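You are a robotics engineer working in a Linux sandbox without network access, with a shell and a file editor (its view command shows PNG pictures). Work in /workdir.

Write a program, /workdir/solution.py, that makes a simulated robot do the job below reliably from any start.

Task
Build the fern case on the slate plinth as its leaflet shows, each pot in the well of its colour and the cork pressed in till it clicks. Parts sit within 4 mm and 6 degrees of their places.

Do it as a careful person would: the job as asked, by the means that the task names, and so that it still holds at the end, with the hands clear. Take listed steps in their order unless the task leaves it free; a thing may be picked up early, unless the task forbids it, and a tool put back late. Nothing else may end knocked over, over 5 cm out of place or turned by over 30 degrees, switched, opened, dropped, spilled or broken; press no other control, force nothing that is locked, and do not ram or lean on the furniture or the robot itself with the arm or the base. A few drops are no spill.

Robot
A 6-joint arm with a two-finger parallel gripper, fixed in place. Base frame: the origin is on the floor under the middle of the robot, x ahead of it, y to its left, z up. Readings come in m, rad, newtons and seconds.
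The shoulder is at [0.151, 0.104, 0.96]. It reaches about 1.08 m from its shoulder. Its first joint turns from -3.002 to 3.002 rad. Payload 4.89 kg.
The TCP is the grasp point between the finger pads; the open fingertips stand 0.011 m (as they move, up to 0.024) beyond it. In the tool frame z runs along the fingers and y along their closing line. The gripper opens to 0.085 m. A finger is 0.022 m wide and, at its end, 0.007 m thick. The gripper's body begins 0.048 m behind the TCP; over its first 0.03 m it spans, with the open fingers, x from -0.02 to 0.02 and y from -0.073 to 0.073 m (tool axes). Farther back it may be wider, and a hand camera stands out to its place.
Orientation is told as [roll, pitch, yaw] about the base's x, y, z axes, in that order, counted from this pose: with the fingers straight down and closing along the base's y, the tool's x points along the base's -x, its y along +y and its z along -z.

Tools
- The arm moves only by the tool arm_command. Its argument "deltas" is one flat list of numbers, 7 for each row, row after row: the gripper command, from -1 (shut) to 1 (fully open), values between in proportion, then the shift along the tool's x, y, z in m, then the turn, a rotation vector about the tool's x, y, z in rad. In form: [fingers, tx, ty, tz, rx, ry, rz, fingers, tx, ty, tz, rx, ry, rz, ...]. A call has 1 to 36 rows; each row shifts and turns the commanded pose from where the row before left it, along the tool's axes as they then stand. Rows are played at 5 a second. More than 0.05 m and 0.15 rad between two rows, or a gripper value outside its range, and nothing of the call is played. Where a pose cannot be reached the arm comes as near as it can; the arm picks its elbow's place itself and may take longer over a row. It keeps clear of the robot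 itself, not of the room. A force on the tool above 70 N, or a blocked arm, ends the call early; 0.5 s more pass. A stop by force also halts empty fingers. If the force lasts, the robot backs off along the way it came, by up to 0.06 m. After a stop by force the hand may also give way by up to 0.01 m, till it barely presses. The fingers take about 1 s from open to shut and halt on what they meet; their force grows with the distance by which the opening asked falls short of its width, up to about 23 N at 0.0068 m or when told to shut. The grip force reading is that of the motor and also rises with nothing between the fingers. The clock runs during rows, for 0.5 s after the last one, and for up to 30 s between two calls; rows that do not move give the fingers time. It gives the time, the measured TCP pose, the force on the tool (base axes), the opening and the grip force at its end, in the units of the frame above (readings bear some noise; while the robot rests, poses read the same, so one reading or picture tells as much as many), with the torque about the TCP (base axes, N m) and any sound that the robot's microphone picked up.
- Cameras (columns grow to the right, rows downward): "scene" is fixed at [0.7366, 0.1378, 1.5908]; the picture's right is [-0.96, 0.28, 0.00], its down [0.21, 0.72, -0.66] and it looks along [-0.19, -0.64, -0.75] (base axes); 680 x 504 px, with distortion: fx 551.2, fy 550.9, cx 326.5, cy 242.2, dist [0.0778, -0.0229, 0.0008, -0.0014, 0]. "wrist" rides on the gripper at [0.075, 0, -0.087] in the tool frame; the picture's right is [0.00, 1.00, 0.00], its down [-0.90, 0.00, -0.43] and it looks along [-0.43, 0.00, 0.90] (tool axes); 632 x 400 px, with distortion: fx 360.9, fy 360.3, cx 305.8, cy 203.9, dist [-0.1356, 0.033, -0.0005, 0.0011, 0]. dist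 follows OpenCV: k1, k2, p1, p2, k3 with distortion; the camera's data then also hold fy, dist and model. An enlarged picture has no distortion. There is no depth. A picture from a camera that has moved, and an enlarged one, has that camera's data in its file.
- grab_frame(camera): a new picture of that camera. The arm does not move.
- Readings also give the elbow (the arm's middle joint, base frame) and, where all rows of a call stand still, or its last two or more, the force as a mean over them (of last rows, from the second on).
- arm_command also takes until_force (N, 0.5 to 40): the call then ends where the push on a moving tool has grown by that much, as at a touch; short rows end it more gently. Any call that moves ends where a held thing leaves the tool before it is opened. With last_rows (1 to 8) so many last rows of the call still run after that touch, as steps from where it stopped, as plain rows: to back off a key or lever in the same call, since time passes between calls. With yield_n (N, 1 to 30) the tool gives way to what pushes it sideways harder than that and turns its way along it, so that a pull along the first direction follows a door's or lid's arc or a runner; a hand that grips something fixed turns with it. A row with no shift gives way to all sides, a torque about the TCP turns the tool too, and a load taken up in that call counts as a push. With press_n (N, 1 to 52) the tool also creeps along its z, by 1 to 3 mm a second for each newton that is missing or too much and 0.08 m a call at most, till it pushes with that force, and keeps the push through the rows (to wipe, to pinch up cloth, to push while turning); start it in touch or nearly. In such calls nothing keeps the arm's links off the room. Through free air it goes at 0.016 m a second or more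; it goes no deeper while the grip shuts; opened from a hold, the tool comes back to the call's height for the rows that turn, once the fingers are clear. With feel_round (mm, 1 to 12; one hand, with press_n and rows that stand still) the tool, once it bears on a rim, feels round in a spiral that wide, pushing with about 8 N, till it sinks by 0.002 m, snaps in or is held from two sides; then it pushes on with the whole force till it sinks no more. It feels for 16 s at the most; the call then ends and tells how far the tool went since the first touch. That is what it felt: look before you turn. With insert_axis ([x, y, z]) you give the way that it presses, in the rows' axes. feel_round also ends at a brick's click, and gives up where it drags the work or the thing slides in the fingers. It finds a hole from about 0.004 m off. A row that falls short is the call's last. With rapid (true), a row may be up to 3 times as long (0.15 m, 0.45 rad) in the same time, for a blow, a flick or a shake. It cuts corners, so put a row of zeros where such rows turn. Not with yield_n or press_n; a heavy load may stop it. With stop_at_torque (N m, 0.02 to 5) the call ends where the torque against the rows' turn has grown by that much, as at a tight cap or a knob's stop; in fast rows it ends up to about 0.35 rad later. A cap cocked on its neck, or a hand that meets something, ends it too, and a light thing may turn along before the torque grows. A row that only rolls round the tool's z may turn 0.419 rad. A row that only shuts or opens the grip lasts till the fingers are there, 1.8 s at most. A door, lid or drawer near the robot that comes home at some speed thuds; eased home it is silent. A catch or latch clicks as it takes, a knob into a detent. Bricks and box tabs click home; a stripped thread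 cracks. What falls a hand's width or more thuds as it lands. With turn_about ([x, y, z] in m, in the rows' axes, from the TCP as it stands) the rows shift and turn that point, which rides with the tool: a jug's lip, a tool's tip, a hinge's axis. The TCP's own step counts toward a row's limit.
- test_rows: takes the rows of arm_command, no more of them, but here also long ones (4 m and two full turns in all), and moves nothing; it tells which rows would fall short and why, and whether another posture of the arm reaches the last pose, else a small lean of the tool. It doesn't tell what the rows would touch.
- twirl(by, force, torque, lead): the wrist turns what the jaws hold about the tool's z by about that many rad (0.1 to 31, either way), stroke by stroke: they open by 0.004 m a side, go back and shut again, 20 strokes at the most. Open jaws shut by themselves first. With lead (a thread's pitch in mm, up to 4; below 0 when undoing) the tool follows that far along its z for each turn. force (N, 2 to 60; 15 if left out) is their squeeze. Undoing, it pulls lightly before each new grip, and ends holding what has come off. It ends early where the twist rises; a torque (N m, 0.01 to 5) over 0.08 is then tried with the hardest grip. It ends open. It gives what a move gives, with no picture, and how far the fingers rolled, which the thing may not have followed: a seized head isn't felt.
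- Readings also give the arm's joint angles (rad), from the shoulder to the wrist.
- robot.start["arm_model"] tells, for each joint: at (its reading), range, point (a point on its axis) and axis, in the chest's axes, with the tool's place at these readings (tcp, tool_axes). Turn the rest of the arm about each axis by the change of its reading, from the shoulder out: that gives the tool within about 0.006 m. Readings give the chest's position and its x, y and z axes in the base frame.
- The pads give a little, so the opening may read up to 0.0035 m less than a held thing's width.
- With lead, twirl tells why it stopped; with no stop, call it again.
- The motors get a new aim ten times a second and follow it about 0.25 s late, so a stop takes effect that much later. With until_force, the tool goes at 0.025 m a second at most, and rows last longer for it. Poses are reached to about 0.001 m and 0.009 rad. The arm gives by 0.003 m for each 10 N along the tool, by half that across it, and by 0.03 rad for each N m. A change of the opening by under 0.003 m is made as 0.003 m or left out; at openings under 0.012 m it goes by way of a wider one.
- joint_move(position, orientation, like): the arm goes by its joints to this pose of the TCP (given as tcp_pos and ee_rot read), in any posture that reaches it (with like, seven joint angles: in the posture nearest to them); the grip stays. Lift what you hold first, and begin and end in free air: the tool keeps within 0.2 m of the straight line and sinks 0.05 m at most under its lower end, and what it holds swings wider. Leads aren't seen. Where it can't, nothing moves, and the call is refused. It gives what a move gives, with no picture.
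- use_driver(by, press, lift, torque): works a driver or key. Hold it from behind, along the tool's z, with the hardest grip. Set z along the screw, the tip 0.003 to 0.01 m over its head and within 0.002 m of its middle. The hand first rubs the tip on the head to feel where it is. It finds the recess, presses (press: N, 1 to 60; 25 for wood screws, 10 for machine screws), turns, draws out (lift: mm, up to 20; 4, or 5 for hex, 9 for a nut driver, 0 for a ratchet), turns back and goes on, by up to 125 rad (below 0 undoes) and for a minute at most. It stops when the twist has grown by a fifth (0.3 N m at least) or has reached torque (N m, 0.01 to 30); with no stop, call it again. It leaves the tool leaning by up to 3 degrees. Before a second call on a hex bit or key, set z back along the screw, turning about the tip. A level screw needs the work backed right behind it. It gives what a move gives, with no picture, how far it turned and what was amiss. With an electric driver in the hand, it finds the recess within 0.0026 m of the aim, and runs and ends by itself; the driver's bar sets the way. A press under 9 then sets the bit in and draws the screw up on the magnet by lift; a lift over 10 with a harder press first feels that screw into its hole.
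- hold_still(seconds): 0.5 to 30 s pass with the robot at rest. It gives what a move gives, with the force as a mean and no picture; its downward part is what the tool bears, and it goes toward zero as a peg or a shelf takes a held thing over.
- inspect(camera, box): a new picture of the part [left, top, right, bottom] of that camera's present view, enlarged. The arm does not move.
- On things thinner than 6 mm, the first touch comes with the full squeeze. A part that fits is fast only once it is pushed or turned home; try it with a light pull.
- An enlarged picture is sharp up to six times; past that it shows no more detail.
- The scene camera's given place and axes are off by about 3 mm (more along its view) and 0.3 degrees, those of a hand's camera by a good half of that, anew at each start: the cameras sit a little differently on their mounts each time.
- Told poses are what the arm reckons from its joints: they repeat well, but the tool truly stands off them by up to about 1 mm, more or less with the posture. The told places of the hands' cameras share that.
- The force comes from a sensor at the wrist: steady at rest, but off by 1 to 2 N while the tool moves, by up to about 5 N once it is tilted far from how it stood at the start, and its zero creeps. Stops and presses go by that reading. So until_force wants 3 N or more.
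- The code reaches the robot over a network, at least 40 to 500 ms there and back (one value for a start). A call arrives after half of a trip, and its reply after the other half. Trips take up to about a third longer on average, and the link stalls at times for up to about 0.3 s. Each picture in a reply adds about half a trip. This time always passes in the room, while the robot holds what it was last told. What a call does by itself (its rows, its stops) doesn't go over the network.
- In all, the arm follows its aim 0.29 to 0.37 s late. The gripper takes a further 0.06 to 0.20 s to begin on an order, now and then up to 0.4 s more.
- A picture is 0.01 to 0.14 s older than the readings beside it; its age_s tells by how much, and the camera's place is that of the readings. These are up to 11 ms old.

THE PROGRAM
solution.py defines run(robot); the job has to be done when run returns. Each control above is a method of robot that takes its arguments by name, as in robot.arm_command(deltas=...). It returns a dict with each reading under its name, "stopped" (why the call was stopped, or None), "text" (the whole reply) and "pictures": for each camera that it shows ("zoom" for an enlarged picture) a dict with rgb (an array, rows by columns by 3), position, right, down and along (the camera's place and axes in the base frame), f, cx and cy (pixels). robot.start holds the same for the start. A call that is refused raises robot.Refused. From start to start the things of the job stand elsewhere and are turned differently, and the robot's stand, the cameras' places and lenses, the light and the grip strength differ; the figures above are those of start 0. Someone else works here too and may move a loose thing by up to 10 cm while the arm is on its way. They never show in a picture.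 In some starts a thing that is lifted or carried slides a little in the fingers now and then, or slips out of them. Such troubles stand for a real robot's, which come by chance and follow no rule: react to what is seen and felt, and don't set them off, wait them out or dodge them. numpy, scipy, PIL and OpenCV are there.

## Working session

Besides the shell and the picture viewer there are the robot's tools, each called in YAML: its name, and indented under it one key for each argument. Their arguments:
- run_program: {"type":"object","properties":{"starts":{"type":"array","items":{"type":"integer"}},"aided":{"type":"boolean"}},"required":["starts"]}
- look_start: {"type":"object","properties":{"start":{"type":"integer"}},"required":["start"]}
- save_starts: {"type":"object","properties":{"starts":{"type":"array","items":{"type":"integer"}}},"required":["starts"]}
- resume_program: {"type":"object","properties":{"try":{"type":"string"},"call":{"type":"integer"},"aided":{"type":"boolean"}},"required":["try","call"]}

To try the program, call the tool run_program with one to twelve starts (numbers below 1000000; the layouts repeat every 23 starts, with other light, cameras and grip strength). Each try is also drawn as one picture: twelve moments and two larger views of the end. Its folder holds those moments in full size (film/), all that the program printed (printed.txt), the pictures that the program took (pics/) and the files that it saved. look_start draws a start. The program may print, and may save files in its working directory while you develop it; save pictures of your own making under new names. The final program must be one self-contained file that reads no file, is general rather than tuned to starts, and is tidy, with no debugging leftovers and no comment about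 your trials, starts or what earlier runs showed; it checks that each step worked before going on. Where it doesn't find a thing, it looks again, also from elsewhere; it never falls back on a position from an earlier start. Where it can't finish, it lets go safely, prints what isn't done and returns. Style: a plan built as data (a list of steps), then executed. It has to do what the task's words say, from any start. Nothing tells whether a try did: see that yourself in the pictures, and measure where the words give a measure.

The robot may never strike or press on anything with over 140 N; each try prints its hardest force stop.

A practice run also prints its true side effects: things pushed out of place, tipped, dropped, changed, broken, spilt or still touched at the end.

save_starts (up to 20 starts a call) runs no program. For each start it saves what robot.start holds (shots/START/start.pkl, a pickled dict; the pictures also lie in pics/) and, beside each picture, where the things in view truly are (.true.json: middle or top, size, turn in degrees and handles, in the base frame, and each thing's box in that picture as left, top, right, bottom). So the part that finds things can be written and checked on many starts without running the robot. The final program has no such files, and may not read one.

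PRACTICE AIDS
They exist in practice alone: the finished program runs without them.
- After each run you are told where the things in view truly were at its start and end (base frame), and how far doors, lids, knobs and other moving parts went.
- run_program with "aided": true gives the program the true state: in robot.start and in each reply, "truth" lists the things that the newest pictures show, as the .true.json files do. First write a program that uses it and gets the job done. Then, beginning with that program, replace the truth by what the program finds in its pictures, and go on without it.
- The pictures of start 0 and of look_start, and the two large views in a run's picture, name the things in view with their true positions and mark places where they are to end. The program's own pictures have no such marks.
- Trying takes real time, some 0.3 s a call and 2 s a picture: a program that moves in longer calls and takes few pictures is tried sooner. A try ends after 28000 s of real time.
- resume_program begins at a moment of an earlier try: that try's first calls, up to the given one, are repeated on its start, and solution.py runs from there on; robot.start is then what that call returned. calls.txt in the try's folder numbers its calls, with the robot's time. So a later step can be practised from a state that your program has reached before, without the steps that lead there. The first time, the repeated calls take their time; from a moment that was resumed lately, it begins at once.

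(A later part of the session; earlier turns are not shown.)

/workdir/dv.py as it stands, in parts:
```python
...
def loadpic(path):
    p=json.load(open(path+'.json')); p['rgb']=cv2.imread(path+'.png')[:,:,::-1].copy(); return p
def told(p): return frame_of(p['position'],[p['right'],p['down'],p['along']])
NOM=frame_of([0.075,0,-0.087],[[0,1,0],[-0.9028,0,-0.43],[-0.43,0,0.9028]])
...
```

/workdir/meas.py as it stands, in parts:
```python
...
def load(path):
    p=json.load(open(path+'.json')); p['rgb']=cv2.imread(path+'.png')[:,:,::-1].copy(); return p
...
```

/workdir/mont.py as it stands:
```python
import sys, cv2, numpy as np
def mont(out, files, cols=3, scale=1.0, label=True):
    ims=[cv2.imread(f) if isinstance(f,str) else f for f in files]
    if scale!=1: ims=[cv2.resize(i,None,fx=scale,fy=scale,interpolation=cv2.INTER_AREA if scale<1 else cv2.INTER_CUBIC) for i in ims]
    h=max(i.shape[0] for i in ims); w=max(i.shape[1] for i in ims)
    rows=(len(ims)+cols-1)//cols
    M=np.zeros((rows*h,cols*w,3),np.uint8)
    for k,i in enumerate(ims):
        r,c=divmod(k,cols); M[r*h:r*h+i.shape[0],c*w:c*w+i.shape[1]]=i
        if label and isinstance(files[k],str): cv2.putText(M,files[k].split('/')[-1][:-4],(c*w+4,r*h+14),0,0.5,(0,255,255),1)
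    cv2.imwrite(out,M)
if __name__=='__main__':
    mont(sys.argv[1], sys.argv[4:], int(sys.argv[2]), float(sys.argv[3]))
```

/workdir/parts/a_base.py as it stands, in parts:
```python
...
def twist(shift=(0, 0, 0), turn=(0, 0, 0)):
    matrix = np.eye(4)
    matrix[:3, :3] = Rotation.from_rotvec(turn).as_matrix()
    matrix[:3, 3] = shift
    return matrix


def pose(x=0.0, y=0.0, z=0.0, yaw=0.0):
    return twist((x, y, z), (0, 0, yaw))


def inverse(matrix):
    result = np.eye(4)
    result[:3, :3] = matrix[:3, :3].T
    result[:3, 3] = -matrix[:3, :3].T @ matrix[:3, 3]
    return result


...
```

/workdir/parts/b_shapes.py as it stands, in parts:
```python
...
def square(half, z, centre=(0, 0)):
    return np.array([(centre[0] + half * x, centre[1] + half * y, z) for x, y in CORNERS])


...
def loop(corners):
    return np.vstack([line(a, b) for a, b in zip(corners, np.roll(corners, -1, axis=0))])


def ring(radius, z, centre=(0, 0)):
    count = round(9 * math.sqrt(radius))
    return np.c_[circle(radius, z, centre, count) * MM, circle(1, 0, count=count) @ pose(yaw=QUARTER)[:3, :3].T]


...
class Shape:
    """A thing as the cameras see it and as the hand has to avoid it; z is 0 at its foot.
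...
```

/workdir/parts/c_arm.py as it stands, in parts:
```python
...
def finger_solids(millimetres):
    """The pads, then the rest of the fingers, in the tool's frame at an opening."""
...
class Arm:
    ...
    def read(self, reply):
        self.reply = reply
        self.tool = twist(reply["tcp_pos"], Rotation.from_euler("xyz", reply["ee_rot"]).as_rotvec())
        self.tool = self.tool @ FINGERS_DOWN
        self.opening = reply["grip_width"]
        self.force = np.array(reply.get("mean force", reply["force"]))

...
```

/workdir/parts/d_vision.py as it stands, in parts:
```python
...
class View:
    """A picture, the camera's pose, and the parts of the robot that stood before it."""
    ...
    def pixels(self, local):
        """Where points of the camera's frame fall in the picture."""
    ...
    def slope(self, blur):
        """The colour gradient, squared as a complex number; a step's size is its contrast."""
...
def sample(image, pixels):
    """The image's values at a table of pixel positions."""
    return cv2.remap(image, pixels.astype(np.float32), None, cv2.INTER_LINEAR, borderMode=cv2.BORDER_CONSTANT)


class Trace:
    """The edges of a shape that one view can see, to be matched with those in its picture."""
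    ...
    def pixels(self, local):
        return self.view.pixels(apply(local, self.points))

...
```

View /workdir/tmp/o.png

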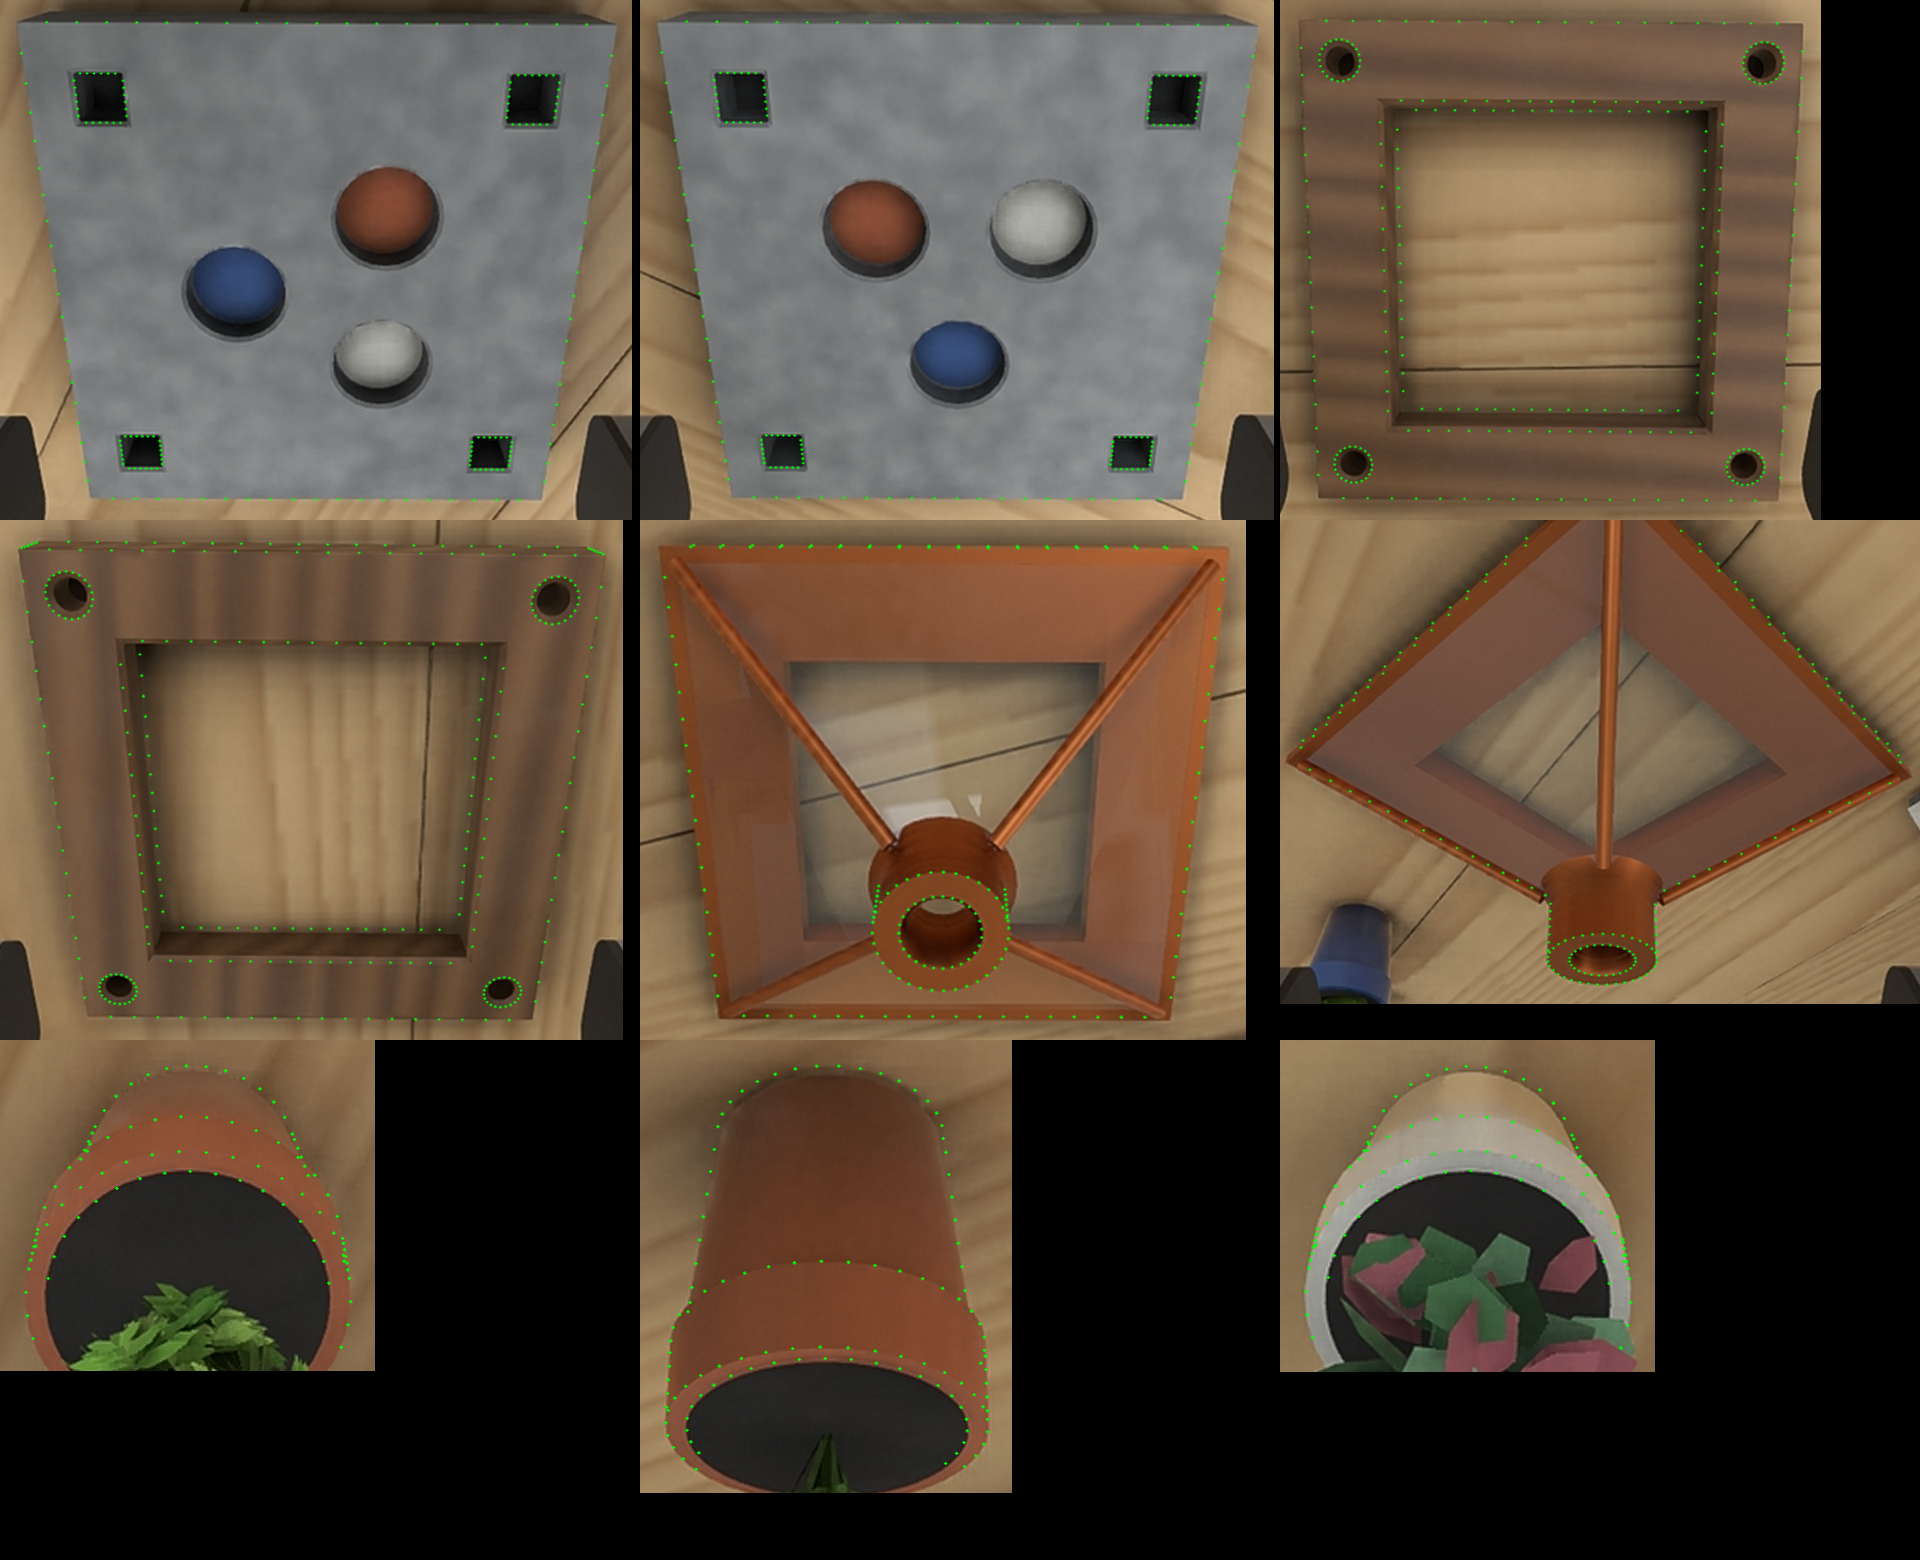

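View /workdir/tmp/o2.png

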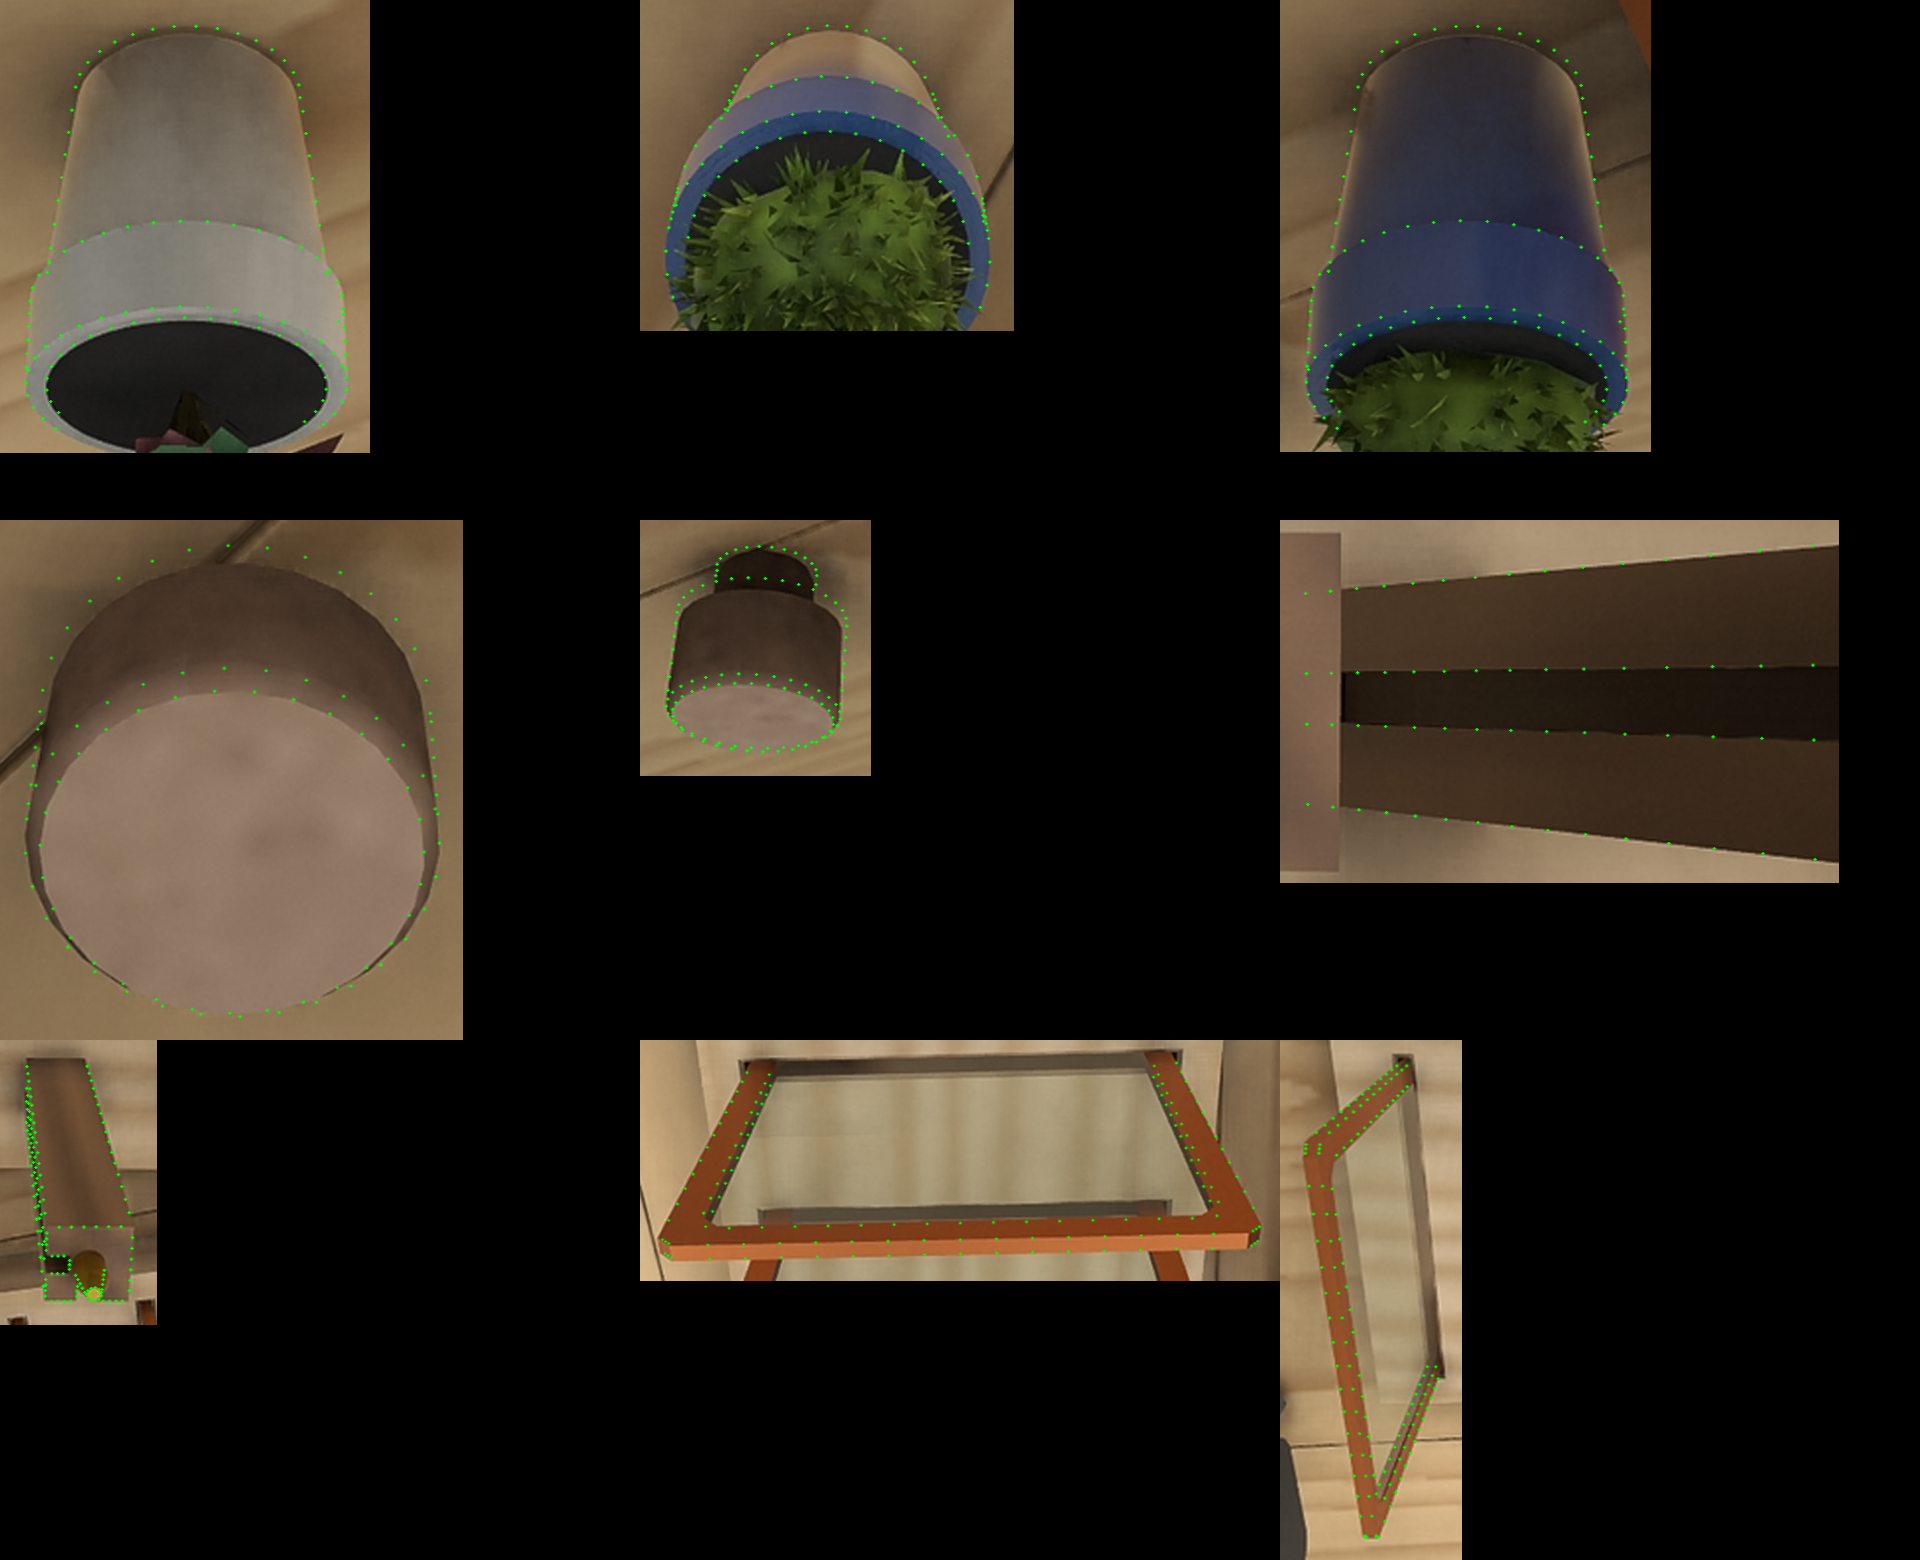

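```bash
cd /workdir; cat > tmp/t2.py <<'E'
exec(open('/workdir/dv.py').read())
from scipy.optimize import minimize
cal=np.load('tmp/cal0.npy'); C=twist(cal[:3],-cal[3:])
def V(n,run='004'):
    p=loadpic(f'runs/{run}_start0/pics/{n:03d}_zoom'); T=told(p)@C
    return View(p,T,[(s,told(p)@inverse(NOM)) for s in finger_solids(85)])
def dims(name,sh,items,fn,grid):
    best=[]
    for x in itertools.product(*grid):
        s2=Shape.__new__(Shape); s2.__dict__=dict(sh.__dict__); s2.fixed_edges=[fn(*x)]; s2.drums=(); s2.solids=sh.solids[:2] if sh in(TALL_POT,LOW_POT) else []
        tot=0;n=0
        for v,T in items:
            t=Trace(v,s2,T)
            if not len(t.points): continue
            sl=sample(v.slope(1.0),t.pixels(inverse(v.place)@T)[None])[0]
            tot+=np.minimum(np.sqrt(np.maximum((sl*t.doubled).sum(1),0)),60).sum(); n+=len(t.points)
        best.append((round(tot/max(n,1),1),*np.round(x,2)))
    print(name,[tuple(map(float,b)) for b in sorted(best)[::-1][:4]])
A=np.arange;D=DEG
pots=[(V(n),pose(*c,.74)) for c,ns in (((.3145,-.7054),(106,112)),((.2243,-.5729),(118,124)),((.3847,-.8021),(130,136))) for n in ns]
dims('base',TALL_POT,pots,ring,[A(12.5,15,.2),A(0,3,.25)])
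dims('soil',TALL_POT,pots,ring,[A(15.5,17,.1),A(41,44,.2)])
dims('rim',TALL_POT,pots,ring,[A(17.5,19,.1),A(40.5,44,.2)])
dims('rimlow',TALL_POT,pots,ring,[A(17.5,19,.1),A(29,33,.2)])
ck=[(V(n),pose(.3534,-.8749,.74)) for n in (141,136,147)]
dims('corktop',CORK,ck,ring,[A(11,12.6,.1),A(24.5,27,.2)])
dims('corklow',CORK,ck[:2],ring,[A(12,13.6,.1),A(8,12,.25)])
dims('shank',CORK,ck[1:2],ring,[A(6,9,.2),A(0,3,.5)])
rf=[(V(n),pose(.5167,-.7165,.74,-150.2*D)) for n in (92,93,99,100)]
sq=lambda h,z:loop(square(h,z))
dims('roofin',ROOF,rf,sq,[A(40,48,.25),A(4,12,.5)])
dims('roofout',ROOF,rf,sq,[A(70,73,.2),A(3,12,.5)])
dims('collar',ROOF,rf,ring,[A(14.5,15.6,.1),A(79,81.5,.2)])
dims('bore',ROOF,rf,ring,[A(7.5,9.6,.1),A(78,81.5,.2)])
fr=[(V(n),pose(.386,-.539,.74,-136.2*D)) for n in (80,86)]
dims('framein',FRAME,fr,sq,[A(46,50,.2),A(0,6,.5)])
dims('frametop',FRAME,fr,sq,[A(46,50,.2),A(13,17,.5)])
dims('frameout',FRAME,fr,sq,[A(69.5,72,.1),A(15,17,.25)])
dims('hole',FRAME,fr,lambda r,z:np.vstack([ring(r,z,s) for s in SOCKETS]),[A(3.5,6.5,.15),A(13,17,.5)])
pn=[(V(n),pose(.7368,-.3399,.748,-48.66*D)) for n in (68,74)]
dims('foil',PANE,pn,lambda w,y:loop([(-55+w,y,w),(55-w,y,w),(55-w,y,110-w),(-55+w,y,110-w)]),[A(4,8,.2),A(-2,2.1,.25)])
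E
python3 tmp/t2.py; python3 mont.py tmp/m5.png 3 1 runs/005_start0/pics/{030_zoom,033_zoom,034_zoom,087_zoom,088_zoom,090_zoom,093_zoom,114_zoom,135_zoom}.png
```

```text
base [(21.0, 13.9, 1.25), (20.600000381469727, 14.1, 1.5), (20.5, 13.9, 1.5), (20.5, 13.7, 1.0)]
soil [(56.70000076293945, 16.2, 42.4), (56.400001525878906, 16.4, 42.6), (56.400001525878906, 16.3, 42.6), (56.29999923706055, 16.3, 42.4)]
rim [(33.599998474121094, 18.5, 42.1), (33.400001525878906, 18.6, 42.3), (33.400001525878906, 18.6, 42.1), (32.70000076293945, 18.5, 42.3)]
rimlow [(26.299999237060547, 18.6, 31.2), (26.100000381469727, 18.7, 31.2), (25.899999618530273, 18.6, 31.0), (25.899999618530273, 18.5, 31.0)]
corktop [(39.400001525878906, 12.0, 25.7), (38.900001525878906, 11.9, 25.7), (37.20000076293945, 12.1, 25.7), (36.0, 11.9, 25.5)]
corklow [(25.600000381469727, 12.6, 10.25), (25.299999237060547, 12.5, 10.0), (25.0, 12.5, 10.25), (24.799999237060547, 12.7, 10.5)]
shank [(34.20000076293945, 6.8, 0.0), (34.0, 6.6, 0.0), (32.599998474121094, 6.4, 0.0), (32.099998474121094, 7.0, 0.0)]
roofin [(18.700000762939453, 43.25, 10.5), (18.399999618530273, 43.25, 11.0), (18.100000381469727, 43.0, 11.0), (17.799999237060547, 43.0, 10.5)]
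roofout [(34.099998474121094, 72.8, 9.5), (34.099998474121094, 72.6, 10.0), (33.20000076293945, 72.8, 10.0), (32.70000076293945, 72.4, 10.0)]
collar [(34.900001525878906, 15.0, 80.2), (34.400001525878906, 15.1, 80.0), (34.20000076293945, 15.0, 80.0), (34.20000076293945, 14.9, 80.2)]
bore [(39.70000076293945, 8.9, 80.2), (39.5, 9.0, 80.2), (39.29999923706055, 8.9, 80.0), (38.599998474121094, 9.0, 80.0)]
framein [(20.799999237060547, 48.2, 1.0), (20.700000762939453, 48.0, 1.5), (20.600000381469727, 48.4, 0.5), (20.399999618530273, 48.2, 0.5)]
frametop [(30.299999237060547, 48.6, 13.0), (30.100000381469727, 47.8, 15.0), (29.899999618530273, 48.0, 14.5), (29.799999237060547, 47.8, 14.5)]
frameout [(23.799999237060547, 70.9, 16.0), (23.700000762939453, 71.0, 15.75), (23.600000381469727, 70.9, 15.75), (23.600000381469727, 70.8, 16.25)]
hole [(57.70000076293945, 4.1, 14.5), (57.5, 4.1, 15.0), (57.5, 3.95, 15.0), (57.5, 3.95, 14.5)]
foil [(48.20000076293945, 7.4, 1.0), (48.0, 7.6, 1.0), (47.900001525878906, 7.2, 1.0), (47.599998474121094, 7.6, 0.75)]
```

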